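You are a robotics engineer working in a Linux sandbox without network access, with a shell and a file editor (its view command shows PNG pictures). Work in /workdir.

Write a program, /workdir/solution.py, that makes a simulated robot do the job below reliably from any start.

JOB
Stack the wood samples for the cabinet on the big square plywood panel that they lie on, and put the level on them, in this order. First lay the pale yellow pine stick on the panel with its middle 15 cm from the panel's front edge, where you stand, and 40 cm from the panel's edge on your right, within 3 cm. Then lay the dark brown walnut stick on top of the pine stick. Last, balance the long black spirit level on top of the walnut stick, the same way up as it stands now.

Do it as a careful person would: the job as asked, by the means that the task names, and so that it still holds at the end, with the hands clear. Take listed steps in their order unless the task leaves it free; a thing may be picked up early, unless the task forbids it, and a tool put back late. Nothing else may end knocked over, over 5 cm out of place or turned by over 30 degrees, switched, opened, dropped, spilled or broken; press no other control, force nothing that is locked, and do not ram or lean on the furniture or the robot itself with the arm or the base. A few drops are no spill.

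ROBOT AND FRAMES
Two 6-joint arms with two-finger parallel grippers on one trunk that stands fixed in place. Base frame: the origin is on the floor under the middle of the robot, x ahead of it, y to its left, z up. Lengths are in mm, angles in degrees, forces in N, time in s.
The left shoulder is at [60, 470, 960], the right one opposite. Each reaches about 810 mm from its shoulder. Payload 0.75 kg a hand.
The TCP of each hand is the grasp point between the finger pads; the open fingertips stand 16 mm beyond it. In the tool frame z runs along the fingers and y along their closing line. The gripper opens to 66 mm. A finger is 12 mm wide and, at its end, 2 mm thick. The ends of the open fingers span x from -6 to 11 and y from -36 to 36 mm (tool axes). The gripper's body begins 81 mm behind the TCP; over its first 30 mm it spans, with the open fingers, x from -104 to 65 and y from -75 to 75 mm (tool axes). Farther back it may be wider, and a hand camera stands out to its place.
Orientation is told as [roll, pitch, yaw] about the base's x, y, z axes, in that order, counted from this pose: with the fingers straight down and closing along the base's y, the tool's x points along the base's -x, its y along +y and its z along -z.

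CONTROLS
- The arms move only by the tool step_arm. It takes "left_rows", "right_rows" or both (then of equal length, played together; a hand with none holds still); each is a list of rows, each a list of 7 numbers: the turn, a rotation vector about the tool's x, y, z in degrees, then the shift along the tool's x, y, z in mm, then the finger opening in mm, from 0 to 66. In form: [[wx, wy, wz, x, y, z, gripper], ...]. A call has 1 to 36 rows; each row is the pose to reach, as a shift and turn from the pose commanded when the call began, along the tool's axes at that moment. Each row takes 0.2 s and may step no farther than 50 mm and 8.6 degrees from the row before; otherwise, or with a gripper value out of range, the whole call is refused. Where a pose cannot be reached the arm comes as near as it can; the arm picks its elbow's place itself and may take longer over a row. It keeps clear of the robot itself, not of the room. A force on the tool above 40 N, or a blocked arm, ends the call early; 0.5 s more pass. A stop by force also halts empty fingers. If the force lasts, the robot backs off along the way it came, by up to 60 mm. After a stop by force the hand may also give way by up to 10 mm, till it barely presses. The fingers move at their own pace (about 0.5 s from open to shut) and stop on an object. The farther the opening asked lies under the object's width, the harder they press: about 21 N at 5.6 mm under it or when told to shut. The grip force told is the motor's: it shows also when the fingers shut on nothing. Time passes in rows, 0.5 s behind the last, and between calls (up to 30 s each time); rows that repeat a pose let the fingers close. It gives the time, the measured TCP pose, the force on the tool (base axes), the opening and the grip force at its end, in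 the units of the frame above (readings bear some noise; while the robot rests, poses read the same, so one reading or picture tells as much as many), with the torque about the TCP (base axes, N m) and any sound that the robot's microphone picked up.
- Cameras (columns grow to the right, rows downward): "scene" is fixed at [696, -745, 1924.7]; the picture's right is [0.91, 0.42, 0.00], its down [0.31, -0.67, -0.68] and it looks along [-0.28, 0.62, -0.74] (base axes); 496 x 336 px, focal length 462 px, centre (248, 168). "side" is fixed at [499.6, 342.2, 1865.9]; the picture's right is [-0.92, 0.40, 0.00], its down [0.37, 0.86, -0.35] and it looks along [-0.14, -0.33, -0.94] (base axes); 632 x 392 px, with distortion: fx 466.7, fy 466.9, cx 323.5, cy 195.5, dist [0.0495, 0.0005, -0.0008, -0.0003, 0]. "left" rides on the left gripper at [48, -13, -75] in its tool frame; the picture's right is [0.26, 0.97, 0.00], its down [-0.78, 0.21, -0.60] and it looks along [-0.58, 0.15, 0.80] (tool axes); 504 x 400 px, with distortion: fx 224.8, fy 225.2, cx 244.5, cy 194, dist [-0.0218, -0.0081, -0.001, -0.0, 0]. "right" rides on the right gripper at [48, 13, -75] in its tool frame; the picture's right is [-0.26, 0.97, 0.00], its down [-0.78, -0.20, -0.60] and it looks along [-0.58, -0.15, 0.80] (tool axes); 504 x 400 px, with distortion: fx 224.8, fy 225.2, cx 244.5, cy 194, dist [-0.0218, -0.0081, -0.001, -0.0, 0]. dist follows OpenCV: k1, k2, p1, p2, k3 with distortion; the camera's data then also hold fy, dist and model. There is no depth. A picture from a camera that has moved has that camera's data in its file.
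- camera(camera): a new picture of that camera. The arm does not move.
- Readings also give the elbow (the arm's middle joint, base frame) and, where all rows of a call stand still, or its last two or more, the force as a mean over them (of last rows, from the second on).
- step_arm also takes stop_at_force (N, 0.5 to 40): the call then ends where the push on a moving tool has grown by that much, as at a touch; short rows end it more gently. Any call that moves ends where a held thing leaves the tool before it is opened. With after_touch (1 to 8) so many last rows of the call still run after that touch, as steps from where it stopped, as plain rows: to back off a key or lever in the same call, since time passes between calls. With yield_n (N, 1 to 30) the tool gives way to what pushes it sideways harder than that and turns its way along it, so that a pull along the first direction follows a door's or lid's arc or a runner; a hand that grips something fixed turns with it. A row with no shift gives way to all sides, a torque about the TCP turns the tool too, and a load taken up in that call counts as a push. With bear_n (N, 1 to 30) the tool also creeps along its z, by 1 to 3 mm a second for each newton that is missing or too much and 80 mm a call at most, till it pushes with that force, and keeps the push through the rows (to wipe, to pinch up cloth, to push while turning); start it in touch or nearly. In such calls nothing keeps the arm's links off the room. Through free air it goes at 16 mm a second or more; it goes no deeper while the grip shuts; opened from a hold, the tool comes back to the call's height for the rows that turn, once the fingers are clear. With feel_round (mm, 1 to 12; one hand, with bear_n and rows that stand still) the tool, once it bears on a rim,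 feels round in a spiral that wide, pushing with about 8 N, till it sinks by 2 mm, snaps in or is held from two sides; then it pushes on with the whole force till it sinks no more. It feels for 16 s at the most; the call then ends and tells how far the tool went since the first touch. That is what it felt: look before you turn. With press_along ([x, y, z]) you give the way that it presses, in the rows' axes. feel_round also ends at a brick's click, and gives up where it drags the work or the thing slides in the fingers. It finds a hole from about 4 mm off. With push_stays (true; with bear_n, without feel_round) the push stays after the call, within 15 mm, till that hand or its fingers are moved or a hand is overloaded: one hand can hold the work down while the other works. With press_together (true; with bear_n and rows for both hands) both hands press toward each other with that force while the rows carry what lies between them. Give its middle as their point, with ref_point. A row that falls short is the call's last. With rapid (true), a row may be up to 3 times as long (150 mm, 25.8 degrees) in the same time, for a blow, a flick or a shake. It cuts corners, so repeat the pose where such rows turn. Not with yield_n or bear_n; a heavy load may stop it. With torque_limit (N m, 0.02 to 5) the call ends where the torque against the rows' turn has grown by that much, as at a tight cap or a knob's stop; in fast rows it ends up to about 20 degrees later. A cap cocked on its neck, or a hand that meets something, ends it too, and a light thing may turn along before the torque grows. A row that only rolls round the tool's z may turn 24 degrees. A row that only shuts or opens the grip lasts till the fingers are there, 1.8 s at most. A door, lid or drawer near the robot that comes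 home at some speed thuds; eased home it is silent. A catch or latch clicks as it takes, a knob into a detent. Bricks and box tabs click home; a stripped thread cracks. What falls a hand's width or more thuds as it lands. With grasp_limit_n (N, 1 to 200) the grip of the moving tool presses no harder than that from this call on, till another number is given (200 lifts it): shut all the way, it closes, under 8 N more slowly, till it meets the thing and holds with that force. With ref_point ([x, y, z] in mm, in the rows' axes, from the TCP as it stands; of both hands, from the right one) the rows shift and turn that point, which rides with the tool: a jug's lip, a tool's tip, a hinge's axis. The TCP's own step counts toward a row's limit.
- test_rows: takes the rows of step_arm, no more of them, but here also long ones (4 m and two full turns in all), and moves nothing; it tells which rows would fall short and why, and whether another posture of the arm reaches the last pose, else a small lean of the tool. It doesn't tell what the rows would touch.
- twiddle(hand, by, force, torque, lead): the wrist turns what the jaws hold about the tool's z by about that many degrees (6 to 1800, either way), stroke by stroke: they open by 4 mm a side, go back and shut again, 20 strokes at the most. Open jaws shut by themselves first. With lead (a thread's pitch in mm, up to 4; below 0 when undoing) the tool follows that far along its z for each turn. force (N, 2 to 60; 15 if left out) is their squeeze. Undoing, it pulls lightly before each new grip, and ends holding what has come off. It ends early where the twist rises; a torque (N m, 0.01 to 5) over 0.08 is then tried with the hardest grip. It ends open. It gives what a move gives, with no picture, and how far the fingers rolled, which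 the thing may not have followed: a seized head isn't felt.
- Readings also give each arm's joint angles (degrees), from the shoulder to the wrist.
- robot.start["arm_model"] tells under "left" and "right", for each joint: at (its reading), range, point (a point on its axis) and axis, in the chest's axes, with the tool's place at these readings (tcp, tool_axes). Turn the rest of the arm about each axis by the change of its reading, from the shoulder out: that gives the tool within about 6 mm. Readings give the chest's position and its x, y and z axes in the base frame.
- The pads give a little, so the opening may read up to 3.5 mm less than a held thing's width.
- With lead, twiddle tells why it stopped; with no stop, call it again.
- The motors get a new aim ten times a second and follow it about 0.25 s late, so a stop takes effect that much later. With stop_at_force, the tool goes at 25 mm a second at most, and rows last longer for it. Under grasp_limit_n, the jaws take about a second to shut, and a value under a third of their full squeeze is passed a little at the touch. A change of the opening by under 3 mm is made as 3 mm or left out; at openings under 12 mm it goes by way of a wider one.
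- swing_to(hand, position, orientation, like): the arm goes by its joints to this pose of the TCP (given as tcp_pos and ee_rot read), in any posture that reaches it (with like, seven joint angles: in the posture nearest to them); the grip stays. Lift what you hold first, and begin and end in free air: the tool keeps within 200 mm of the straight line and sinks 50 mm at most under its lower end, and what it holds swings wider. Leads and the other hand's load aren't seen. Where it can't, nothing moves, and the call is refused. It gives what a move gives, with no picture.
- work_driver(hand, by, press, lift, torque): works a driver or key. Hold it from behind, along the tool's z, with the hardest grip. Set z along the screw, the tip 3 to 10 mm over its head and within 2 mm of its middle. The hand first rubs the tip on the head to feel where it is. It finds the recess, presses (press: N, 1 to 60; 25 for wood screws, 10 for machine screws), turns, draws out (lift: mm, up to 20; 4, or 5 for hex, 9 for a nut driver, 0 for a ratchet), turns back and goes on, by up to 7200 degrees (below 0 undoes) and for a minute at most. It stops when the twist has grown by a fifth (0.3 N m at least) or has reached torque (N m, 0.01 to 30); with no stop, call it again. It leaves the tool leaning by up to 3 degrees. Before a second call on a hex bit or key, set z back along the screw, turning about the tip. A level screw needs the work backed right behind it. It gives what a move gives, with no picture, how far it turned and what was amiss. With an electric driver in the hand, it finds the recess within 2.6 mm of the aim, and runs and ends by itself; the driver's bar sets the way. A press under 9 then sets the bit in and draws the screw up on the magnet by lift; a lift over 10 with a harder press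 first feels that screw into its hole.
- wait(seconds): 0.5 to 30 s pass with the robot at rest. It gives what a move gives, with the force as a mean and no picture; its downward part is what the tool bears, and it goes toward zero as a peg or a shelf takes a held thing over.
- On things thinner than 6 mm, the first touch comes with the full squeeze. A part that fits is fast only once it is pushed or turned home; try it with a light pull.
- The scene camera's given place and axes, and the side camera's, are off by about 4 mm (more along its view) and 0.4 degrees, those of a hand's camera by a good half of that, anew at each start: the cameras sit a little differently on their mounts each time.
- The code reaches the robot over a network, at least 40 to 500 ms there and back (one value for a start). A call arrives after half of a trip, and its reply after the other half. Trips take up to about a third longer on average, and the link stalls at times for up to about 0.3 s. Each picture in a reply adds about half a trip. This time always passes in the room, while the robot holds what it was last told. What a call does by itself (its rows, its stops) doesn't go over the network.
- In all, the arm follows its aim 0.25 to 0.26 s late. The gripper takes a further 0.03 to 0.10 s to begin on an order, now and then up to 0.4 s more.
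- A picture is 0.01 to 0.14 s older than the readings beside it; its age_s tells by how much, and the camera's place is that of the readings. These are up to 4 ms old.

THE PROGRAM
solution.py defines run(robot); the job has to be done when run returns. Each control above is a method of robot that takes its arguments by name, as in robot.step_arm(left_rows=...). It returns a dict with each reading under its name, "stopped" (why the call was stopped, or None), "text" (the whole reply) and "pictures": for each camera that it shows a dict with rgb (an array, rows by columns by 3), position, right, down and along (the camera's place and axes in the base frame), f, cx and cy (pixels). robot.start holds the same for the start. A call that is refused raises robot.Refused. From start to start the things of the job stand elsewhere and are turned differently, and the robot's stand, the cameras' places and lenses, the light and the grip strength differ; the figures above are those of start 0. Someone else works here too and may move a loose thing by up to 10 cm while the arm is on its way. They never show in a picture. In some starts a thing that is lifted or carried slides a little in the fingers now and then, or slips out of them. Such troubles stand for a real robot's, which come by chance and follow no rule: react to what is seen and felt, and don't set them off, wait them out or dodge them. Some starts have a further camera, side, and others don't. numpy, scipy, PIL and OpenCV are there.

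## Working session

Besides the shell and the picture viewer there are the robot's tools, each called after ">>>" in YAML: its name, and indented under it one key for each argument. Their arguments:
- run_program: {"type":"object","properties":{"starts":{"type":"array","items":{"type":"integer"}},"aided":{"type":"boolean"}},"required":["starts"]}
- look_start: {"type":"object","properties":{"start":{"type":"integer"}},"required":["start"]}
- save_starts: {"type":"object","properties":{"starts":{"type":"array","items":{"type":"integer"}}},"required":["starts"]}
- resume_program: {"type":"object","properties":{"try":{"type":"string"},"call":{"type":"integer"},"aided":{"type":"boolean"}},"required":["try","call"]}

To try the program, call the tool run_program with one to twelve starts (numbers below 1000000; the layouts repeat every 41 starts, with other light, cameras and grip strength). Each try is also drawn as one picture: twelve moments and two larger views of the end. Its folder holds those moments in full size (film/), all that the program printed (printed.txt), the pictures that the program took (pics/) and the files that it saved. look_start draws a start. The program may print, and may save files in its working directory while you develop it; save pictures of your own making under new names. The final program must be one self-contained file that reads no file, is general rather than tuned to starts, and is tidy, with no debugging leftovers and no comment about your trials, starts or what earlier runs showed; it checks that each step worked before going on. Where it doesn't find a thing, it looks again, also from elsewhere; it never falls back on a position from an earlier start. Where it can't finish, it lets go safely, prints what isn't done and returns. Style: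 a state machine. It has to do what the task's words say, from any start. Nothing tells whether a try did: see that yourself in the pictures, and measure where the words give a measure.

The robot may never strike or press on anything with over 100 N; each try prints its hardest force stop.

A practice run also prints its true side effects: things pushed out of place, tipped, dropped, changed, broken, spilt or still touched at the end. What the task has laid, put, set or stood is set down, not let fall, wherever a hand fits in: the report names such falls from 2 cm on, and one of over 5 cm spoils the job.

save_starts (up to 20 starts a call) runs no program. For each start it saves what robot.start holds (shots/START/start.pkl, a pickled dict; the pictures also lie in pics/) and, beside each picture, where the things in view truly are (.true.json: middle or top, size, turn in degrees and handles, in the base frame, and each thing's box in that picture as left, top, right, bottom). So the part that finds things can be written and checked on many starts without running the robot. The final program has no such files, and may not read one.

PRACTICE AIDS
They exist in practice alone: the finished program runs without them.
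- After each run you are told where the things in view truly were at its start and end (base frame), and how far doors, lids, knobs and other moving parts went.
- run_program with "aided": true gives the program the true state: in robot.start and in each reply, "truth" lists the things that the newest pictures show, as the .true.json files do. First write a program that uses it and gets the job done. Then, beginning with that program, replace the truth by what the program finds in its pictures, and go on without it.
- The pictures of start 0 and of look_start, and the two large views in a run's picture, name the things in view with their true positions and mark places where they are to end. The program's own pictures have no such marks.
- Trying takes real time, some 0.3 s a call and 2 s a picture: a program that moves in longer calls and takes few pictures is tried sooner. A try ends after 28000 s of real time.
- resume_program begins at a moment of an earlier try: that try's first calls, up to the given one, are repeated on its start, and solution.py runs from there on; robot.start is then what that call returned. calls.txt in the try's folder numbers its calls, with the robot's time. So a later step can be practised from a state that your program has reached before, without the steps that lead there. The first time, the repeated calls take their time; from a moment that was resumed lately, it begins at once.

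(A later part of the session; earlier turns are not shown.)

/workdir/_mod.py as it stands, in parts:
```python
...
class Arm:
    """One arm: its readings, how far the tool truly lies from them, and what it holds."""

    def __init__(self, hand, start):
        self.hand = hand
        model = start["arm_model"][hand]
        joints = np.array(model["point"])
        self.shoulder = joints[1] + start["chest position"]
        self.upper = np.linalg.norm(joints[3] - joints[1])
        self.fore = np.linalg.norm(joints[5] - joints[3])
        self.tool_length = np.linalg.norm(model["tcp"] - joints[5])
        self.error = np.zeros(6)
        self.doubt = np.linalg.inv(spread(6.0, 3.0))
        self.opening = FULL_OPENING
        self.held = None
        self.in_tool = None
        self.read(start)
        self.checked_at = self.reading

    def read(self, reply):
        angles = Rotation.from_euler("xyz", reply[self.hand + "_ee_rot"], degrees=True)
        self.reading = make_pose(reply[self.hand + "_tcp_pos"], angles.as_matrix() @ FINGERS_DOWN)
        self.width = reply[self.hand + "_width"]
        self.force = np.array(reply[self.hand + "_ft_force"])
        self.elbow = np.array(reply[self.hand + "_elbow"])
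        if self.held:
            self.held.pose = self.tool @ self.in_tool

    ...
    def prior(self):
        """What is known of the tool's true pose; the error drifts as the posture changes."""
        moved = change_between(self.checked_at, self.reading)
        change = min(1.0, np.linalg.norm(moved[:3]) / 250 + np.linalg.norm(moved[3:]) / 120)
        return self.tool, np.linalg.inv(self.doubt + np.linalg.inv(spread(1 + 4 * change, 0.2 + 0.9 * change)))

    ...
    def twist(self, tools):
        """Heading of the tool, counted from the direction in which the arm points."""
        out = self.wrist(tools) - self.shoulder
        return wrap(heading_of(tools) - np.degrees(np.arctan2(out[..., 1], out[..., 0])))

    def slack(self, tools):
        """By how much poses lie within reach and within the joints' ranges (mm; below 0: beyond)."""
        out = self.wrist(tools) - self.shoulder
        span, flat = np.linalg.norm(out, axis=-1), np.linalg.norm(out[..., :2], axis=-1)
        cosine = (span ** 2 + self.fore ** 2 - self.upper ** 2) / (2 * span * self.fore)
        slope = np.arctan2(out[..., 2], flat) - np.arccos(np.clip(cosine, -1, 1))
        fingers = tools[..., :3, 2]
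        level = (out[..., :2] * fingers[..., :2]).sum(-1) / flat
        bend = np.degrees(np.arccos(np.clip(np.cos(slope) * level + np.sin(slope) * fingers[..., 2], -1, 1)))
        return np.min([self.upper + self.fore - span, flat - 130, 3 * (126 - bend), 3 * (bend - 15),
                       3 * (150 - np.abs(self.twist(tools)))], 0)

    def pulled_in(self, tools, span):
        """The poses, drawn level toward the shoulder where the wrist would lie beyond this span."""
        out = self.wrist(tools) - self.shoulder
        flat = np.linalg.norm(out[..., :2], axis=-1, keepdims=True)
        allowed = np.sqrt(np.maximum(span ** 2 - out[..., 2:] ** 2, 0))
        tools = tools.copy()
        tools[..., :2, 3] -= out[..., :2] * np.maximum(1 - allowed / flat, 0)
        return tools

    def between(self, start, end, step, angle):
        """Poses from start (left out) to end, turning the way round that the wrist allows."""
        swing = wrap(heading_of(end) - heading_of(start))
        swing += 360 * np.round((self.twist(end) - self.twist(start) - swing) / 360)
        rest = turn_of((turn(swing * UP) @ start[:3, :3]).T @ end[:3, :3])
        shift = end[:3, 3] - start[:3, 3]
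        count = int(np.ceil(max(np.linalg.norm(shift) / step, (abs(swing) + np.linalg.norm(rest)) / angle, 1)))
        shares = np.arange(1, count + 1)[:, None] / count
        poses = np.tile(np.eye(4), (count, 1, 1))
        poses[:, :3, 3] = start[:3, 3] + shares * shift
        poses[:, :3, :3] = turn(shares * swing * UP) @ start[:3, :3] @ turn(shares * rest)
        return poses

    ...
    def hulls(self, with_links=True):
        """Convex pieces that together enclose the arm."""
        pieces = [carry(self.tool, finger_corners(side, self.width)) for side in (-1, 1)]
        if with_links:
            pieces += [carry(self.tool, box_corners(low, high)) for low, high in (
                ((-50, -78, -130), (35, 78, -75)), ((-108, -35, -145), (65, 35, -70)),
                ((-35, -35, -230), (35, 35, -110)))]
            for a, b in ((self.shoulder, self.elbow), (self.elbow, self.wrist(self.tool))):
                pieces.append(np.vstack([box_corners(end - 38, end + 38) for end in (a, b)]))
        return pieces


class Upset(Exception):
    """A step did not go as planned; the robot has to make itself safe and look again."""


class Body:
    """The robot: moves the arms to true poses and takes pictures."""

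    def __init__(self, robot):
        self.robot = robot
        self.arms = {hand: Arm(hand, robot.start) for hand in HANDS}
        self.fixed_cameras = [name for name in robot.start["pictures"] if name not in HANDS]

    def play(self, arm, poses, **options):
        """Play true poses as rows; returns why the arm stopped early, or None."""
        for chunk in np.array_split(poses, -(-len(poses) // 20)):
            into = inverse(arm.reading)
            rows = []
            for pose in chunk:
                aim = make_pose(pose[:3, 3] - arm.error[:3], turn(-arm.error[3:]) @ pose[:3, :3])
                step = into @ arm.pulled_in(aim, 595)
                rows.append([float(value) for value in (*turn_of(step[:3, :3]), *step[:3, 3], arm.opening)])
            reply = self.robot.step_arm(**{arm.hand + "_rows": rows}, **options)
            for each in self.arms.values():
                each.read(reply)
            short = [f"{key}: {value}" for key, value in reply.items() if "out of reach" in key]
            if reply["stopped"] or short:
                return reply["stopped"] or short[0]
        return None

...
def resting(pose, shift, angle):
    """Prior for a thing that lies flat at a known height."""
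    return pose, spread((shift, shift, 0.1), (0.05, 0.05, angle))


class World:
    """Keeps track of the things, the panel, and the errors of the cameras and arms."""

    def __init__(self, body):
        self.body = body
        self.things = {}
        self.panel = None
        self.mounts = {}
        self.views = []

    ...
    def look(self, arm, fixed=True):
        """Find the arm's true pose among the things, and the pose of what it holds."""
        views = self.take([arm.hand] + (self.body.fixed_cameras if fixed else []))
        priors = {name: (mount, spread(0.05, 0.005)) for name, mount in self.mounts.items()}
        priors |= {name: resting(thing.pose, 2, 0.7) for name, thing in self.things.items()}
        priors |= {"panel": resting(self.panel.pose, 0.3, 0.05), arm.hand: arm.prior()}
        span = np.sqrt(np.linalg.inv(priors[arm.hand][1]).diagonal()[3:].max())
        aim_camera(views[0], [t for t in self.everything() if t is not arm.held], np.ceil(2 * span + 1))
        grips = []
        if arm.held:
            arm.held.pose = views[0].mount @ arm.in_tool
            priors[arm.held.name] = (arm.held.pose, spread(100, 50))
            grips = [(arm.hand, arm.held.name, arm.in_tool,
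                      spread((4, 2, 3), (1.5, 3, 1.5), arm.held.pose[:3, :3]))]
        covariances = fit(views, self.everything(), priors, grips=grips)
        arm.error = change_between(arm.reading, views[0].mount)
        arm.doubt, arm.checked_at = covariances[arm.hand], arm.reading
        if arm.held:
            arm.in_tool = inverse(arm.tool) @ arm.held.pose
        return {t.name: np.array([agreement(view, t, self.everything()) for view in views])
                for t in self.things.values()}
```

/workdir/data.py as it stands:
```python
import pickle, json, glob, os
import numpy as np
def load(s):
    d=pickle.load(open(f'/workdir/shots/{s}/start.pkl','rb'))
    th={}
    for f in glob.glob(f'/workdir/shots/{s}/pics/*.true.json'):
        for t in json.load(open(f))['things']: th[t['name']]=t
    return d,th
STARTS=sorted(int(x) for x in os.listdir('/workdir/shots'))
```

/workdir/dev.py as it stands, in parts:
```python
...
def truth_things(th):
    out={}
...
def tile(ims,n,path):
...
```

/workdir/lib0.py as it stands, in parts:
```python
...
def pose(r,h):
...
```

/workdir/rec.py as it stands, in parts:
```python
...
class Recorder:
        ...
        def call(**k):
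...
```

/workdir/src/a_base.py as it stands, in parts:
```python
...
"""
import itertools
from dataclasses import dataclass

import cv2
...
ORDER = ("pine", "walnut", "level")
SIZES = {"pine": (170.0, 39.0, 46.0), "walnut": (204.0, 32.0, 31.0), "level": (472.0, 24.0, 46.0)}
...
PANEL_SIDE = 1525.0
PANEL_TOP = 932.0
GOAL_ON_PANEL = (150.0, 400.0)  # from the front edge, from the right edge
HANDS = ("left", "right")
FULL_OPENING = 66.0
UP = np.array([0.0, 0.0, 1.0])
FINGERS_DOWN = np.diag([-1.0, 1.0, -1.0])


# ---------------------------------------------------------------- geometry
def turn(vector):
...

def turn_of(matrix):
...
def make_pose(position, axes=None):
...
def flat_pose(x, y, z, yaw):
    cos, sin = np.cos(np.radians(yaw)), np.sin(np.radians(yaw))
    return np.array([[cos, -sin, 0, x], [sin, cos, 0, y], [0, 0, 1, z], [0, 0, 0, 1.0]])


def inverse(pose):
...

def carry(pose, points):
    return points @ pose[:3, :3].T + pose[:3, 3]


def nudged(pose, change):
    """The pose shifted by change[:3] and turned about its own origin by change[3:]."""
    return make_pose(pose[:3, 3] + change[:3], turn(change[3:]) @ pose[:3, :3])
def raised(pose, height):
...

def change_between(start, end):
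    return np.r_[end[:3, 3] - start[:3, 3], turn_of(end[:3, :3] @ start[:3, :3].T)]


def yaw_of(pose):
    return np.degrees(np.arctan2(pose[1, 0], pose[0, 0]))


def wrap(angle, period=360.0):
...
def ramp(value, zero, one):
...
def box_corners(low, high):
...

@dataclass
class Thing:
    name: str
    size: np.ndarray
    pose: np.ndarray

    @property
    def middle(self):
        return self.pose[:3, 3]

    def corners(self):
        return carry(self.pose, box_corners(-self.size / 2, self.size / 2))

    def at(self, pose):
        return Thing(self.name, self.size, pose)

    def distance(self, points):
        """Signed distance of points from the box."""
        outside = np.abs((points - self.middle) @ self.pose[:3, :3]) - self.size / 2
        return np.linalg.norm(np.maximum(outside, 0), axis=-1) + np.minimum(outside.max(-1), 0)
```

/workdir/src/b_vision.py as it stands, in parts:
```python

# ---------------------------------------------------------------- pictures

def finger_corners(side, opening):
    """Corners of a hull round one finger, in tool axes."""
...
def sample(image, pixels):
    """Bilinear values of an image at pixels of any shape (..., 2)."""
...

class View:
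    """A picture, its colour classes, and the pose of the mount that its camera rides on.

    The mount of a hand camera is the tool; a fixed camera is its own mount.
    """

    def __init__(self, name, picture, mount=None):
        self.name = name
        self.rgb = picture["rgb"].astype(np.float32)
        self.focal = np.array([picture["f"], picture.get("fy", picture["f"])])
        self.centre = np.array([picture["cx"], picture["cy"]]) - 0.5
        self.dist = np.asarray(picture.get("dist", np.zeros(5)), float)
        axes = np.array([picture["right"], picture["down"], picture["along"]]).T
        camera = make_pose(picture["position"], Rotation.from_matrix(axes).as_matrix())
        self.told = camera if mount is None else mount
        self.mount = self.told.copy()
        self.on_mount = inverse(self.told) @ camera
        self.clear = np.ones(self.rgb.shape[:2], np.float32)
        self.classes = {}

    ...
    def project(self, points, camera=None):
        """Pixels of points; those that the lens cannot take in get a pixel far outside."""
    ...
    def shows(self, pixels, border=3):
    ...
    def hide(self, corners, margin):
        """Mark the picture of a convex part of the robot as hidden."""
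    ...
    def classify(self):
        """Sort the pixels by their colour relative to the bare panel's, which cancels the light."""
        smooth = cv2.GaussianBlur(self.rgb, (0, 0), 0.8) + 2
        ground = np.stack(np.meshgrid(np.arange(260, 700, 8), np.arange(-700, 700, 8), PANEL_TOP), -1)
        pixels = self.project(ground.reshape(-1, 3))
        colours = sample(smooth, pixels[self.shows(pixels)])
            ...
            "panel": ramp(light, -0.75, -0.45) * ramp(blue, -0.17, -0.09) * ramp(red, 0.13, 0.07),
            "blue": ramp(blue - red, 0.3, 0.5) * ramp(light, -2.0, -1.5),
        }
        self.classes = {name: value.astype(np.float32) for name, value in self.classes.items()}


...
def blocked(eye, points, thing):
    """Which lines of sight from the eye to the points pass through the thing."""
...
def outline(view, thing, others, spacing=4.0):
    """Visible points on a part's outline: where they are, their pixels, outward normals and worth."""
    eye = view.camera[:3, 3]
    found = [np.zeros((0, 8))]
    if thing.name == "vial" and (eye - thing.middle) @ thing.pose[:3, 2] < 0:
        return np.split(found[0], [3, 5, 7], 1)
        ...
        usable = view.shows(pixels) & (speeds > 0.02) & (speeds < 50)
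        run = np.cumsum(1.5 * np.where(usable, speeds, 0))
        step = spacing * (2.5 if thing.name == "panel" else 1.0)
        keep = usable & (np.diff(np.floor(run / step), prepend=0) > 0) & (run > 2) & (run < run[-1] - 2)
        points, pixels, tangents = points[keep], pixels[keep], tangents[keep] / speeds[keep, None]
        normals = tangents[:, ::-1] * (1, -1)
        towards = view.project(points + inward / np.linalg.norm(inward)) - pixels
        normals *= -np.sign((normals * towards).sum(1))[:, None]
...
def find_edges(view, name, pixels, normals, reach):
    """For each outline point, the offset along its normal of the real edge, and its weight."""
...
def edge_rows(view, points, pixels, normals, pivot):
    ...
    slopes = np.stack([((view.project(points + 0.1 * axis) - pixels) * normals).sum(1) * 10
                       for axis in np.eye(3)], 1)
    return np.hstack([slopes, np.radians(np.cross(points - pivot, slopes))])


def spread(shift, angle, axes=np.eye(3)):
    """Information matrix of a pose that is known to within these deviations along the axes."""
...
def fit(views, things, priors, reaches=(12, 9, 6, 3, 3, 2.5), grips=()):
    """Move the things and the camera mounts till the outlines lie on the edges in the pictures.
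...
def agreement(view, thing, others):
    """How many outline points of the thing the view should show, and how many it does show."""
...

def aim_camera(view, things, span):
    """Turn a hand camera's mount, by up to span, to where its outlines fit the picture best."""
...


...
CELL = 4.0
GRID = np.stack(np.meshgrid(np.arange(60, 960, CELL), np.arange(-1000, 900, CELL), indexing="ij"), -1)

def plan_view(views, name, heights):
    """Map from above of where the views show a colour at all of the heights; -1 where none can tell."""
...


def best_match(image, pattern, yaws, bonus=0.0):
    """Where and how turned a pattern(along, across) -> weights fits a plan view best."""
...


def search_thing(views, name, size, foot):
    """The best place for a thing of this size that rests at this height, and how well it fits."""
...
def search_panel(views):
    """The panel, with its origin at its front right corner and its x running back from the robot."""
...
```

View /workdir/v/a.png

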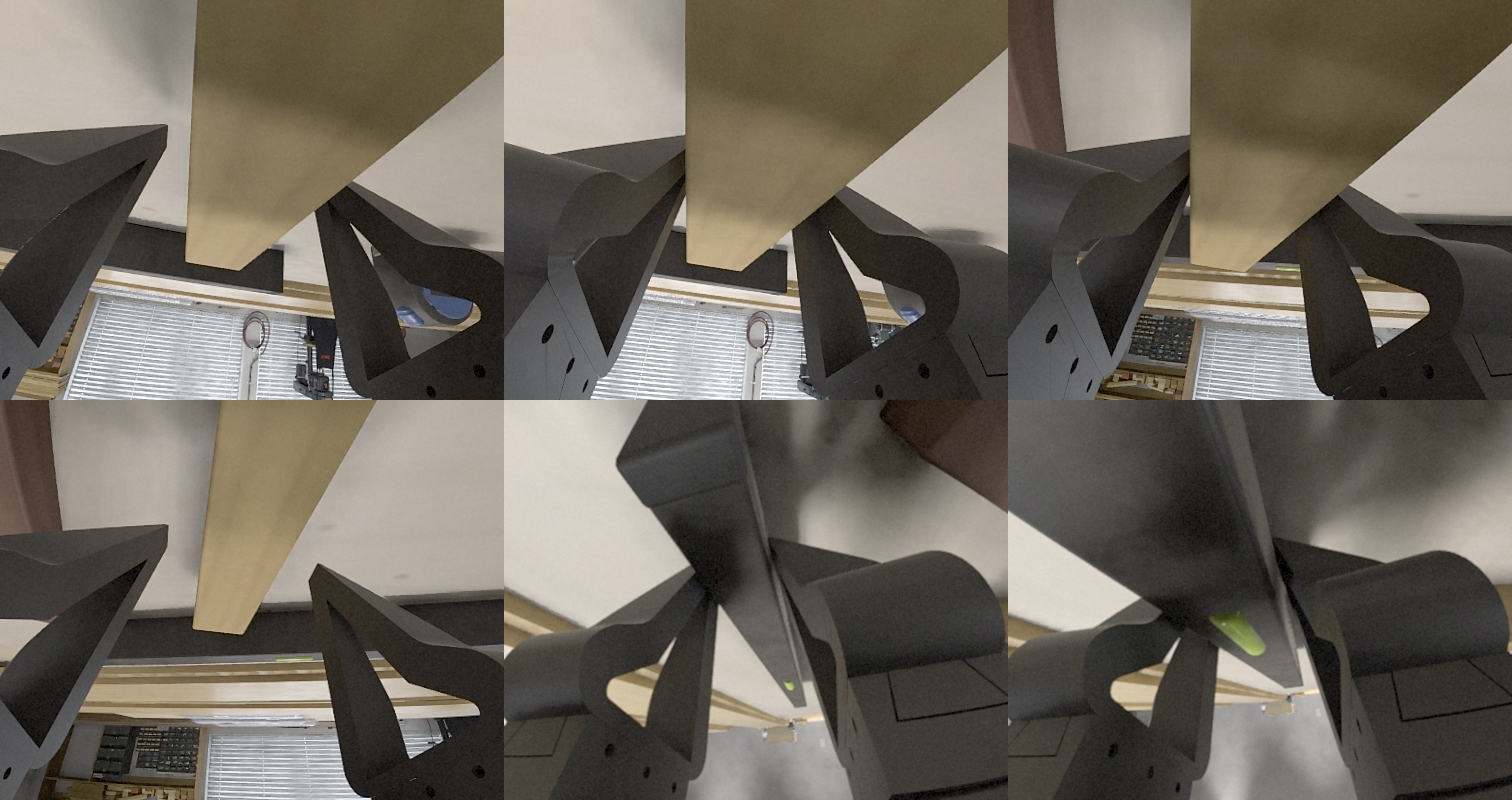

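```bash
cd /workdir && python - <<'EOF'
s=open('src/a_base.py').read()
s=s.replace('''import itertools
from dataclasses import dataclass
''','''import functools
import heapq
import itertools
from dataclasses import dataclass
from enum import Enum, auto
''')
s=s.replace('''def change_between(''','''def at_height(pose, z):
    return raised(pose, z - pose[2, 3])


def change_between(''')
s=s.replace('''def carry(pose, points):
    return points @ pose[:3, :3].T + pose[:3, 3]
''','''def carry(pose, points):
    """Points given in the axes of a pose, or of each of many poses, in the base frame."""
    if pose.ndim == 2:
        return points @ pose[:3, :3].T + pose[:3, 3]
    return points @ pose[..., :3, :3].swapaxes(-1, -2) + pose[..., None, :3, 3]
''')
s=s.replace('''    cos, sin = np.cos(np.radians(yaw)), np.sin(np.radians(yaw))
    return np.array([[cos, -sin, 0, x], [sin, cos, 0, y], [0, 0, 1, z], [0, 0, 0, 1.0]])
''','''    """An upright pose, or many if arrays are given."""
    x, y, z, yaw = np.broadcast_arrays(x, y, z, np.radians(yaw))
    poses = np.zeros(x.shape + (4, 4))
    poses[..., 0, 0] = poses[..., 1, 1] = np.cos(yaw)
    poses[..., 1, 0], poses[..., 0, 1] = np.sin(yaw), -np.sin(yaw)
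    poses[..., 2, 2] = poses[..., 3, 3] = 1.0
    poses[..., :3, 3] = np.stack([x, y, z], -1)
    return poses
''')
s=s.replace("np.arctan2(pose[1, 0], pose[0, 0])","np.arctan2(pose[..., 1, 0], pose[..., 0, 0])")
s=s.replace('''@dataclass
class Thing:''','''@dataclass(eq=False)
class Thing:''')
s=s[:s.index("    def distance(self")]+'''    def underside(self, margin=0.0):
        """Points all over the underside, widened by a margin, in the thing's own axes."""
        length, width = self.size[:2] / 2 + margin
        along = np.linspace(-length, length, int(length / 12) + 1)
        across = (-width, 0.0, width) if margin else (-width, width)
        return np.array(list(itertools.product(along, across, (-self.size[2] / 2,))))

    def offset_on(self, other):
        """The middle's place in the other thing's axes, counted from the middle of its top."""
        return carry(inverse(other.pose), self.middle) - UP * (other.size[2] + self.size[2]) / 2

    def lies_on(self, other):
        along, across, height = self.offset_on(other)
        return abs(along) < other.size[0] / 2 and abs(across) < other.size[1] / 2 + 3 and abs(height) < 8
'''
s=s.replace('''    def corners(self):''','''    @property
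    def top(self):
        return self.corners()[:, 2].max()

    def corners(self):''')
s=s.replace('''FINGERS_DOWN = np.diag([-1.0, 1.0, -1.0])
''','''FINGERS_DOWN = np.diag([-1.0, 1.0, -1.0])
END_FOR_END = np.diag([-1.0, -1.0, 1.0, 1.0])
''')
open('src/a_base.py','w').write(s)

s=open('src/b_vision.py').read()
s=s.replace('''    def __init__(self, name, picture, mount=None):''','''    def __init__(self, name, picture, on_mount):''')
s=s.replace('''        axes = np.array([picture["right"], picture["down"], picture["along"]]).T
        camera = make_pose(picture["position"], Rotation.from_matrix(axes).as_matrix())
        self.told = camera if mount is None else mount
        self.mount = self.told.copy()
        self.on_mount = inverse(self.told) @ camera
''','''        self.on_mount = on_mount
        self.told = camera_pose(picture) @ inverse(on_mount)
        self.mount = self.told
''')
s=s.replace('''class View:
''','''def camera_pose(picture):
    axes = np.array([picture["right"], picture["down"], picture["along"]]).T
    return make_pose(picture["position"], Rotation.from_matrix(axes).as_matrix())


class View:
''')
s=s.replace('''    """Visible points on a part's outline: where they are, their pixels, outward normals and worth."""''',
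'''    """Visible points on a part's outline: where they are, their pixels, outward normals and worth.

    A normal's length is the unit in which its edge is sought: a pixel, or more close to the lens.
    """''')
s=s.replace('''        run = np.cumsum(1.5 * np.where(usable, speeds, 0))
''','''        units = np.clip(0.6 * view.focal[0] / np.linalg.norm(points - eye, axis=1), 1.0, 4.0)
        run = np.cumsum(1.5 * np.where(usable, speeds, 0) / units)
''')
s=s.replace('''        normals = tangents[:, ::-1] * (1, -1)
''','''        normals = tangents[:, ::-1] * (1, -1) * units[keep, None]
''')
s=s.replace('''                       for axis in np.eye(3)], 1)
''','''                       for axis in np.eye(3)], 1) / (normals ** 2).sum(1, keepdims=True)
''')
s=s.replace('''def aim_camera(''','''def vacated(view, thing, others):
    """Along how much of the thing's back the view shows bare panel instead."""
    along = np.arange(-thing.size[0] / 2 + 6, thing.size[0] / 2 - 5, 2.0)
    points = carry(thing.pose, np.c_[along, np.zeros((len(along), 2))] + UP * thing.size[2] / 4)
    pixels = view.project(points)
    seen = view.shows(pixels)
    for other in others:
        if other.name not in (thing.name, "panel"):
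            seen &= ~blocked(view.camera[:3, 3], points, other)
    return 2.0 * np.sum(seen & (sample(view.classes["panel"] - view.classes[thing.name], pixels) > 0.8))


def aim_camera(''')
s=s.replace('''        self.classes = {name: value.astype(np.float32) for name, value in self.classes.items()}''','''        self.classes = {name: value.astype(np.float32) for name, value in self.classes.items()}''')
s=s.replace('''            "blue": ramp(blue - red, 0.3, 0.5) * ramp(light, -2.0, -1.5),
''','')
open('src/b_vision.py','w').write(s)
EOF
cat > src/c_arm.py <<'EOF'


# ---------------------------------------------------------------- arms

SAFE_SPAN = 585.0  # from the shoulder to the wrist; the arm is straight at about 605


def tool_axes(heading, pitch=0.0):
    """Fingers down, leaning by pitch toward the heading."""
    return Rotation.from_euler("ZY", [heading, -pitch], degrees=True).as_matrix() @ FINGERS_DOWN


def heading_of(tool):
    return np.degrees(np.arctan2(-tool[..., 0, 1], tool[..., 1, 1]))


@functools.lru_cache(maxsize=None)
def gripper_points(opening):
    """Points all over the fingers and just under the gripper's body, in tool axes."""
    points = []
    for side in (-1, 1):
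        tip, root, top = finger_corners(side, opening).reshape(3, 8, 3)[:, ::2]
        points += [tip + share * (root - tip) for share in (0, 0.15, 0.3, 0.5, 0.75, 1)] + [top]
    for xs, ys in ((np.linspace(-50, 40, 4), np.linspace(-75, 75, 7)), ((-104, -77, 65), (-40, -13, 13, 40))):
        points.append(list(itertools.product(xs, ys, (-73.0,))))
    return np.vstack(points)


class Arm:
    """One arm: its readings, how far the tool truly lies from them, and what it holds."""

    def __init__(self, hand, start):
        self.hand = hand
        model = start["arm_model"][hand]
        joints = np.array(model["point"])
        self.shoulder = joints[1] + start["chest position"]
        self.upper = np.linalg.norm(joints[3] - joints[1])
        self.fore = np.linalg.norm(joints[5] - joints[3])
        self.tool_length = np.linalg.norm(model["tcp"] - joints[5])
        self.outward = np.sign(self.shoulder[1])
        self.parked = make_pose((*self.shoulder[:2] + (160, 130 * self.outward), PANEL_TOP + 220), tool_axes(0))
        self.error = np.zeros(6)
        self.doubt = np.linalg.inv(spread(6.0, 3.0))
        self.opening = FULL_OPENING
        self.held = None
        self.in_tool = None
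        self.read(start)
        self.checked_at = self.reading
        self.camera_in_tool = inverse(self.reading) @ camera_pose(start["pictures"][hand])

    def read(self, reply):
        angles = Rotation.from_euler("xyz", reply[self.hand + "_ee_rot"], degrees=True)
        self.reading = make_pose(reply[self.hand + "_tcp_pos"], angles.as_matrix() @ FINGERS_DOWN)
        self.width = reply[self.hand + "_width"]
        self.elbow = np.array(reply[self.hand + "_elbow"])
        if self.held:
            self.held.pose = self.tool @ self.in_tool

    @property
    def tool(self):
        return nudged(self.reading, self.error)

    def reading_for(self, tool):
        """The reading at which the tool truly has this pose, as far as the arm reaches."""
        reading = make_pose(tool[:3, 3] - self.error[:3], turn(-self.error[3:]) @ tool[:3, :3])
        return self.pulled_in(reading, SAFE_SPAN + 7)

    def grips(self, thing):
        return -5 < self.width - thing.size[1] < 5

    def prior(self):
        """What is known of the tool's true pose; the error drifts as the posture changes."""
        moved = change_between(self.checked_at, self.reading)
        change = min(1.0, np.linalg.norm(moved[:3]) / 250 + np.linalg.norm(moved[3:]) / 120)
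        return self.tool, np.linalg.inv(self.doubt + np.linalg.inv(spread(1 + 4 * change, 0.2 + 0.9 * change)))

    def wrist(self, tools):
        return tools[..., :3, 3] - self.tool_length * tools[..., :3, 2]

    def twist(self, tools):
        """Heading of the tool, counted from the direction in which the arm points."""
        out = self.wrist(tools) - self.shoulder
        return wrap(heading_of(tools) - np.degrees(np.arctan2(out[..., 1], out[..., 0])))

    def slack(self, tools):
        """By how much poses lie within reach and within the joints' ranges (mm; below 0: beyond)."""
        out = self.wrist(tools) - self.shoulder
        span, flat = np.linalg.norm(out, axis=-1), np.linalg.norm(out[..., :2], axis=-1)
        cosine = (span ** 2 + self.fore ** 2 - self.upper ** 2) / (2 * span * self.fore)
        slope = np.arctan2(out[..., 2], flat) - np.arccos(np.clip(cosine, -1, 1))
        fingers = tools[..., :3, 2]
        level = (out[..., :2] * fingers[..., :2]).sum(-1) / flat
        bend = np.degrees(np.arccos(np.clip(np.cos(slope) * level + np.sin(slope) * fingers[..., 2], -1, 1)))
        return np.min([SAFE_SPAN - span, flat - 130, 3 * (124 - bend), 3 * (bend - 20),
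                       3 * (140 - np.abs(self.twist(tools)))], 0)

    def pulled_in(self, tools, span=SAFE_SPAN):
        """The poses, drawn level toward the shoulder where the wrist would lie beyond this span."""
        out = self.wrist(tools) - self.shoulder
        flat = np.linalg.norm(out[..., :2], axis=-1, keepdims=True)
        allowed = np.sqrt(np.maximum(span ** 2 - out[..., 2:] ** 2, 0))
        tools = tools.copy()
        tools[..., :2, 3] -= out[..., :2] * np.maximum(1 - allowed / flat, 0)
        return tools

    def between(self, start, end, step, angle):
        """Poses from start (left out) to end, turning the way round that the wrist allows."""
        swing = wrap(heading_of(end) - heading_of(start))
        swing += 360 * np.round((self.twist(end) - self.twist(start) - swing) / 360)
        rest = turn_of((turn(swing * UP) @ start[:3, :3]).T @ end[:3, :3])
        shift = end[:3, 3] - start[:3, 3]
        count = int(np.ceil(max(np.linalg.norm(shift) / step, (abs(swing) + np.linalg.norm(rest)) / angle, 1)))
        shares = np.arange(1, count + 1)[:, None] / count
        poses = np.tile(np.eye(4), (count, 1, 1))
        poses[:, :3, 3] = start[:3, 3] + shares * shift
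        poses[:, :3, :3] = turn(shares * swing * UP) @ start[:3, :3] @ turn(shares * rest)
        return poses

    def through(self, start, waypoints, step, angle):
        return np.vstack([self.between(a, b, step, angle) for a, b in zip([start, *waypoints], waypoints)])

    def hulls(self, with_links):
        """Convex pieces that together enclose the arm."""
        pieces = [carry(self.tool, finger_corners(side, self.width)) for side in (-1, 1)]
        if with_links:
            pieces += [carry(self.tool, box_corners(low, high)) for low, high in (
                ((-50, -78, -130), (35, 78, -75)), ((-108, -35, -145), (65, 35, -70)),
                ((-35, -35, -230), (35, 35, -110)))]
            for a, b in ((self.shoulder, self.elbow), (self.elbow, self.wrist(self.tool))):
                pieces.append(np.vstack([box_corners(end - 38, end + 38) for end in (a, b)]))
        return pieces


class Upset(Exception):
    """A step did not go as planned; the robot has to make itself safe and look again."""


class Body:
    """The robot: moves the arms to true poses and takes pictures."""

    def __init__(self, robot):
        self.robot = robot
        self.arms = {hand: Arm(hand, robot.start) for hand in HANDS}
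        self.fixed_cameras = [name for name in robot.start["pictures"] if name not in HANDS]

    def play(self, arm, poses, rests=1):
        """Play true poses in one call.  The rows count from where the tool is, so that each call
        makes up for what the soft joints have left of the last."""
        steps = [inverse(arm.reading) @ arm.reading_for(pose) for pose in [*poses] + [poses[-1]] * rests]
        rows = [[float(value) for value in (*turn_of(step[:3, :3]), *step[:3, 3], arm.opening)] for step in steps]
        try:
            reply = self.robot.step_arm(**{arm.hand + "_rows": rows})
        except self.robot.Refused as refusal:
            raise Upset(f"a move of the {arm.hand} arm was refused: {refusal}") from None
        for each in self.arms.values():
            each.read(reply)
        trouble = reply["stopped"] or next((key for key in reply if "out of reach" in key), None)
        if trouble:
            raise Upset(f"the {arm.hand} arm stopped: {trouble}")

    def move(self, arm, waypoints, step=25.0, angle=5.0, rows=12):
        poses = arm.through(arm.tool, waypoints, step, angle)
        for chunk in np.array_split(poses, -(-len(poses) // rows)):
            self.play(arm, chunk)

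    def miss(self, arm, target):
        """How far the tool is from a pose; a degree counts as 2.5 mm."""
        left = change_between(arm.reading, arm.reading_for(target))
        return max(np.linalg.norm(left[:3]), 2.5 * np.linalg.norm(left[3:]))

    def settle(self, arm, target, tolerance=2.5, tries=3):
        for _ in range(tries):
            if self.miss(arm, target) > tolerance:
                self.move(arm, [target], 10.0, 3.0)

    def rise(self, arm, z, step=15.0):
        """Go straight up till the tool really is at this height."""
        target = at_height(arm.tool, z + 3)
        for _ in range(4):
            if arm.tool[2, 3] < z - 3:
                self.move(arm, [target], step)

    def grip(self, arm, opening):
        arm.opening = opening
        self.play(arm, [arm.tool], rests=3)

    def view(self, name):
        picture = self.robot.camera(camera=name)["pictures"][name]
        if name not in HANDS:
            return View(name, picture, np.eye(4))
        arm = self.arms[name]
        view = View(name, picture, arm.camera_in_tool)
        arm.reading = view.told
        return view
EOF
cat > src/d_world.py <<'EOF'


# ---------------------------------------------------------------- what is where

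LOW_OBSTACLE, TALL_OBSTACLE = 45.0, 72.0


def resting(pose, shift, angle):
    """Prior for a thing that lies flat at a known height."""
    return pose, spread((shift, shift, 0.1), (0.05, 0.05, angle))


class World:
    """Keeps track of the things, the panel, and the errors of the cameras and arms."""

    def __init__(self, body):
        self.body = body
        self.things = {}
        self.panel = None
        self.corner_seen = False
        self.mounts = {}
        self.obstacles = np.zeros(GRID.shape[:2], np.float32)
        self.in_sight = np.zeros(GRID.shape[:2], bool)

    @property
    def goal(self):
        return carry(self.panel.pose, np.array([*GOAL_ON_PANEL, 0.0]))

    def everything(self):
        return [*self.things.values(), self.panel]

    def take(self, names):
        views = [self.body.view(name) for name in names]
        for view in views:
            own = self.body.arms.get(view.name)
            view.mount = own.tool if own else self.mounts.get(view.name, view.told)
            for arm in self.body.arms.values():
                for hull in arm.hulls(with_links=arm is not own):
                    view.hide(hull, 3)
            view.classify()
        return views

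    def camera_prior(self, view):
        if view.name in HANDS:
            return self.body.arms[view.name].prior()
        if view.name in self.mounts:
            return self.mounts[view.name], spread(0.05, 0.005)
        return view.told, spread((2, 2, 3), 0.35, view.told[:3, :3])

    def aim(self, view):
        arm = self.body.arms[view.name]
        span = np.sqrt(np.linalg.inv(arm.prior()[1]).diagonal()[3:].max())
        aim_camera(view, [thing for thing in self.everything() if thing is not arm.held], np.ceil(2 * span + 1))

    def adopt(self, view, covariances):
        arm = self.body.arms[view.name]
        arm.error = change_between(arm.reading, view.mount)
        arm.doubt, arm.checked_at = covariances[view.name], arm.reading

    def match(self, views, thing):
        """How many outline points of a thing the views should show, and the share that they do."""
        due, found = np.sum([agreement(view, thing, self.everything()) for view in views], 0)
        return due, found / max(due, 1.0)

    def confirmed(self, views, thing):
        due, share = self.match(views, thing)
        return due > 12 and share > 0.6 and all(vacated(view, thing, self.everything()) < 10 for view in views)

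    def refine(self, views):
        priors = {view.name: self.camera_prior(view) for view in views}
        priors |= {name: resting(thing.pose, 10, 4) for name, thing in self.things.items()}
        priors["panel"] = resting(self.panel.pose, *((0.3, 0.05) if self.corner_seen else (20, 3)))
        return fit(views, self.everything(), priors, (6, 6, 3, 3, 2.5))

    def places_for(self, views, name):
        """Where a thing may be: on the panel or on another thing, and the pine on either face."""
        length, width, height = SIZES[name]
        sizes = [SIZES[name]] + [(length, height, width)] * (name == "pine" and bool(self.mounts))
        for size, support in itertools.product(sizes, [None, *self.things.values()]):
            if support is None or self.mounts:
                score, thing = search_thing(views, name, size, support.top if support else PANEL_TOP)
                if score > 0.4 and (support is None or thing.lies_on(support)):
                    yield thing

    def find(self, views, name):
        best = (0.0, None)
        for thing in list(self.places_for(views, name)):
            self.things[name] = thing
            self.refine(views)
            best = max(best, (self.match(views, thing)[1], thing), key=lambda entry: entry[0])
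            del self.things[name]
        if best[1]:
            self.things[name] = best[1]

    def survey(self, arm=None):
        """Find the panel and the things with the fixed cameras, and with this arm's camera."""
        views = self.take(self.body.fixed_cameras + ([arm.hand] if arm else []))
        if arm and self.panel:
            self.aim(views[-1])
        if not self.corner_seen:
            self.panel = search_panel(views)
        self.refine(views)
        self.things = {name: thing for name, thing in self.things.items() if self.confirmed(views, thing)}
        for name in ORDER:
            if name not in self.things:
                self.find(views, name)
        covariances = self.refine(views)
        self.things = {name: thing for name, thing in self.things.items() if self.confirmed(views, thing)}
        self.corner_seen = self.corner_seen or self.shows_corner(views)
        if len(self.things) == len(ORDER):
            self.mounts |= {view.name: view.mount for view in views if view.name not in HANDS}
            self.map_obstacles(views)
        if arm:
            self.adopt(views[-1], covariances)

    def shows_corner(self, views):
        """Whether the views show enough of both the panel's front edge and its right edge."""
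        counts = np.zeros(2)
        for view in views:
            points, pixels, normals, _ = outline(view, self.panel, self.everything())
            if len(points):
                offsets, weights = find_edges(view, "panel", pixels, normals, 3)
                on_panel = carry(inverse(self.panel.pose), points[(weights > 0.3) & (np.abs(offsets) < 1.6)])
                counts += np.sum(on_panel[:, :2] > 1, 0)
        return counts[0] >= 4 and counts[1] >= 12

    def map_obstacles(self, views):
        """Map whatever else stands on the panel: places that no view shows bare, at several heights."""
        for view in views:
            for thing in self.things.values():
                view.hide(thing.corners(), 2)
        bare = [plan_view(views, "panel", (PANEL_TOP + height,), np.max) for height in (2, 15, 45)]
        free = np.logical_or.accumulate([shown > 0.4 for shown in bare])
        taken = np.logical_or.accumulate([shown >= 0 for shown in bare]) & ~free
        on_panel = carry(inverse(self.panel.pose), np.dstack([GRID, np.zeros(GRID.shape[:2])]))
        taken &= np.all((on_panel[..., :2] > 20) & (on_panel[..., :2] < PANEL_SIDE - 20), -1)
        for thing in self.things.values():
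            taken &= footprints([thing], 14) == 0
        low, tall = (cv2.morphologyEx(layer.astype(np.float32), cv2.MORPH_OPEN, np.ones((4, 4)))
                     for layer in taken[1:])
        self.obstacles = np.maximum(LOW_OBSTACLE * low, TALL_OBSTACLE * tall)
        self.in_sight = (bare[0] >= 0) | (footprints(self.things.values(), 60) > 0)

    def look(self, arm, fixed=True):
        """Find the arm's true pose among the things, and the pose of what it holds.

        Returns the names of the things that are not where they were.
        """
        views = self.take([arm.hand] + (self.body.fixed_cameras if fixed else []))
        priors = {view.name: self.camera_prior(view) for view in views}
        priors |= {name: resting(thing.pose, 2, 0.7) for name, thing in self.things.items()}
        priors["panel"] = resting(self.panel.pose, 0.3, 0.05)
        self.aim(views[0])
        grips = []
        if arm.held:
            arm.held.pose = views[0].mount @ arm.in_tool
            priors[arm.held.name] = (arm.held.pose, spread(100, 50))
            grips = [(arm.hand, arm.held.name, arm.in_tool, spread((3, 2, 3), (0.7, 1.5, 1), arm.held.pose[:3, :3]))]
        covariances = fit(views, self.everything(), priors, grips=grips)
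        moved = [name for name, thing in self.things.items() if self.is_gone(views, thing)]
        if not moved:
            self.adopt(views[0], covariances)
            if arm.held:
                arm.in_tool = inverse(arm.tool) @ arm.held.pose
        return moved

    def is_gone(self, views, thing):
        fixed = [view for view in views if view.name not in HANDS]
        due, share = self.match(views, thing)
        return (due > 40 and share < 0.35) or any(vacated(view, thing, self.everything()) > 14 for view in fixed)
EOF
python - <<'EOF'
s=open('/workdir/src/b_vision.py').read()
old=s[s.index("def plan_view("):s.index("def best_match(")]
new='''def plan_view(views, name, heights, blend=np.mean):
    """Map from above of where the views show a colour at all of the heights; -1 where none can tell."""
    maps = []
    for view in views:
        pixels = [view.project(np.dstack([GRID, np.full(GRID.shape[:2], z)])) for z in heights]
        unseen = ~np.all([view.shows(p, 1) for p in pixels], 0)
        maps.append(np.ma.array(np.min([sample(view.classes[name], p) for p in pixels], 0), mask=unseen))
    return blend(np.ma.array(maps), 0).filled(-1).astype(np.float32)


def footprints(things, margin):
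    """Map from above of how high the things stand over the panel, each widened by a margin."""
    heights = np.zeros(GRID.shape[:2], np.float32)
    for thing in sorted(things, key=lambda thing: thing.top):
        half = thing.size / 2 + (margin, margin, 0)
        cells = (carry(thing.pose, box_corners(-half, half))[:, :2] - GRID[0, 0]) / CELL
        hull = cv2.convexHull(np.round(16 * cells[:, ::-1]).astype(np.int32))
        cv2.fillConvexPoly(heights, hull, float(thing.top - PANEL_TOP), shift=4)
    return heights


def look_up(plan, points):
    """The values of a map from above under points."""
    cells = np.rint((points[..., :2] - GRID[0, 0]) / CELL).astype(int)
    return plan[np.clip(cells[..., 0], 0, plan.shape[0] - 1), np.clip(cells[..., 1], 0, plan.shape[1] - 1)]


'''
s=s.replace(old,new)
open('/workdir/src/b_vision.py','w').write(s)
EOF
cat > t7.py <<'EOF'
import sys,time
from dev import *
np.set_printoptions(precision=1,suppress=True,linewidth=200)
class Fake:
    def __init__(s,d,cams): s.start=dict(d); s.start['pictures']={k:v for k,v in d['pictures'].items() if k in cams or k in HANDS}
    def camera(s,camera): return s.start
def world_of(s,cams):
    d,th=load(s); b=Body(Fake(d,cams)); w=World(b); w.survey(); return w,th
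if __name__=='__main__':
    cams=sys.argv[1].split(','); ims=[]
    for s in STARTS:
        t0=time.time(); w,th=world_of(s,cams); T=truth_things(th)
        g=carry(T['panel'].pose,np.array([150,400,0.])); 
        print(s,'%.1fs'%(time.time()-t0),'corner',w.corner_seen,'goal',(w.goal-g)[:2],{n:((t.middle-T[n].middle)[:2].round().tolist(),round(float(wrap(yaw_of(t.pose)-yaw_of(T[n].pose),180)),1)) for n,t in w.things.items() if n in T},'LOST' if len(w.things)<3 else '')
        im=np.dstack([w.in_sight*70,footprints(w.things.values(),0)*4,w.obstacles*3.5]).astype(np.uint8)[::-1,::-1].copy()
        P=T['panel'].pose@make_pose([762.5-564,762.5-9,0]); c=(P[:2,3]-GRID[0,0])/CELL
        cv2.rectangle(im,(int(474-c[1]-9),int(224-c[0]-4)),(int(474-c[1]+9),int(224-c[0]+4)),(255,255,255),1)
        cv2.putText(im,str(s),(5,215),0,0.6,(255,255,255)); ims.append(im[:,50:430])
    tile(ims,5,'v/a.png')
EOF
python t7.py scene
```

```text
0 1.3s corner True goal [5.3 7.7] {'pine': ([8.0, 14.0], -0.3), 'walnut': ([5.0, 12.0], 0.0), 'level': ([8.0, 10.0], -0.3)} 
1 1.3s corner True goal [-1.1 -7.4] {'pine': ([-2.0, -5.0], 0.1), 'walnut': ([-1.0, -6.0], -0.2), 'level': ([-1.0, -6.0], 0.6)} 
2 1.2s corner True goal [-14.7  -7.6] {'pine': ([-11.0, -4.0], -0.2), 'walnut': ([-15.0, -5.0], 0.1), 'level': ([-14.0, -6.0], -0.5)} 
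3 1.2s corner True goal [0.5 4.9] {'pine': ([1.0, 6.0], -0.2), 'walnut': ([1.0, 6.0], -0.0), 'level': ([2.0, 7.0], 0.1)} 
4 1.2s corner True goal [-5.6  5. ] {'pine': ([-6.0, 8.0], 0.2), 'walnut': ([-5.0, 6.0], -0.2), 'level': ([-5.0, 6.0], 0.4)} 
5 1.3s corner True goal [-4.4 -4.2] {'pine': ([-6.0, -6.0], -0.5), 'walnut': ([-5.0, -4.0], 0.4), 'level': ([-5.0, -4.0], 0.0)} 
6 1.3s corner True goal [-3.3  0.2] {'pine': ([-2.0, 5.0], -0.2), 'walnut': ([-3.0, 2.0], -0.1), 'level': ([-0.0, 4.0], -0.1)} 
7 1.3s corner True goal [  8.1 -30.1] {'pine': ([7.0, -16.0], 0.4), 'walnut': ([10.0, -21.0], 1.1), 'level': ([11.0, -16.0], 0.5)} 
8 1.3s corner True goal [-11.9   6.4] {'pine': ([-11.0, 9.0], -0.0), 'walnut': ([-12.0, 8.0], 0.0), 'level': ([-11.0, 9.0], -0.3)} 
9 1.3s corner True goal [-1.3 -4.1] {'pine': ([1.0, 2.0], -0.4), 'walnut': ([-2.0, -0.0], 0.4), 'level': ([-0.0, -1.0], -0.9)} 
10 1.3s corner False goal [-3.6 -0.3] {'pine': ([-2.0, 7.0], 0.1), 'walnut': ([-4.0, 1.0], 0.3), 'level': ([-1.0, 2.0], 0.2)} 
11 1.3s corner False goal [-9.4 -2.1] {'pine': ([-11.0, 2.0], -0.6), 'walnut': ([-8.0, 1.0], 0.3), 'level': ([-8.0, 1.0], 0.6)} 
12 1.3s corner True goal [-0.7 -3.6] {'pine': ([0.0, -2.0], -0.6), 'walnut': ([-0.0, -3.0], 0.3), 'level': ([-1.0, -3.0], -0.1)} 
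13 1.3s corner True goal [ -7.8 -12.1] {'pine': ([-7.0, -9.0], 0.4), 'walnut': ([-7.0, -10.0], -0.1), 'level': ([-7.0, -9.0], 0.1)} 
14 1.3s corner True goal [-0.5 -4.6] {'pine': ([-2.0, -3.0], 0.8), 'walnut': ([0.0, -2.0], -0.0), 'level': ([-0.0, -0.0], 0.3)} 
15 1.3s corner True goal [ -1.2 -17.9] {'pine': ([1.0, -7.0], -0.3), 'walnut': ([0.0, -13.0], 0.3), 'level': ([0.0, -14.0], 0.2)} 
16 1.4s corner False goal [ 5.4 67.2] {'pine': ([5.0, -5.0], -0.0), 'walnut': ([5.0, -3.0], 0.4), 'level': ([6.0, -5.0], -0.1)} 
17 1.4s corner True goal [-2.9 -0.7] {'pine': ([-2.0, 2.0], -0.2), 'walnut': ([-2.0, 0.0], 0.4), 'level': ([-1.0, -1.0], -0.0)} 
18 1.4s corner True goal [-16.9   1.5] {'pine': ([-12.0, 4.0], -0.3), 'walnut': ([-16.0, 4.0], -0.4), 'level': ([-15.0, 2.0], -0.7)} 
19 1.4s corner True goal [ 1.3 -0.2] {'pine': ([2.0, 5.0], -0.3), 'walnut': ([2.0, 1.0], -0.7), 'level': ([3.0, 2.0], 0.2)} 
20 1.4s corner False goal [-10.1   2.9] {'pine': ([-9.0, 14.0], 0.1), 'walnut': ([-9.0, 9.0], 0.2), 'level': ([-7.0, 8.0], 0.4)} 
21 1.3s corner False goal [-2.9 -6.5] {'pine': ([-4.0, -1.0], 0.1), 'level': ([-3.0, -1.0], -0.1)} LOST
22 1.4s corner True goal [-5.7  4.4] {'pine': ([-5.0, 10.0], -0.3), 'walnut': ([-4.0, 7.0], 0.1), 'level': ([-3.0, 7.0], -0.0)} 
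23 1.4s corner True goal [-0.2  3.4] {'pine': ([1.0, 5.0], -0.5), 'walnut': ([-1.0, 4.0], 0.0), 'level': ([-1.0, 3.0], -0.7)} 
24 1.3s corner False goal [ 9.  -4.5] {'pine': ([8.0, -4.0], -0.1), 'walnut': ([10.0, -4.0], -0.2), 'level': ([11.0, -6.0], -0.3)} 
25 1.3s corner True goal [-1.1 -2.4] {'pine': ([-0.0, 1.0], -0.6), 'walnut': ([-2.0, -0.0], 0.0), 'level': ([-1.0, -2.0], -0.7)} 
26 1.3s corner True goal [1.8 0.2] {'pine': ([-0.0, -4.0], -0.1), 'walnut': ([2.0, -1.0], 0.2), 'level': ([-1.0, -1.0], -0.0)} 
27 1.2s corner False goal [-2.2 60. ] {'pine': ([-3.0, 2.0], -0.2), 'walnut': ([-1.0, 2.0], 0.3), 'level': ([-2.0, 1.0], -0.4)} 
28 1.2s corner True goal [ -3.9 -10.9] {'pine': ([-4.0, -8.0], 0.0), 'walnut': ([-3.0, -8.0], -0.0), 'level': ([-3.0, -9.0], -0.2)} 
29 1.3s corner True goal [-8.4  6.8] {'pine': ([-6.0, 10.0], -0.0), 'walnut': ([-4.0, 7.0], 0.6), 'level': ([-3.0, 8.0], -0.2)} 
```

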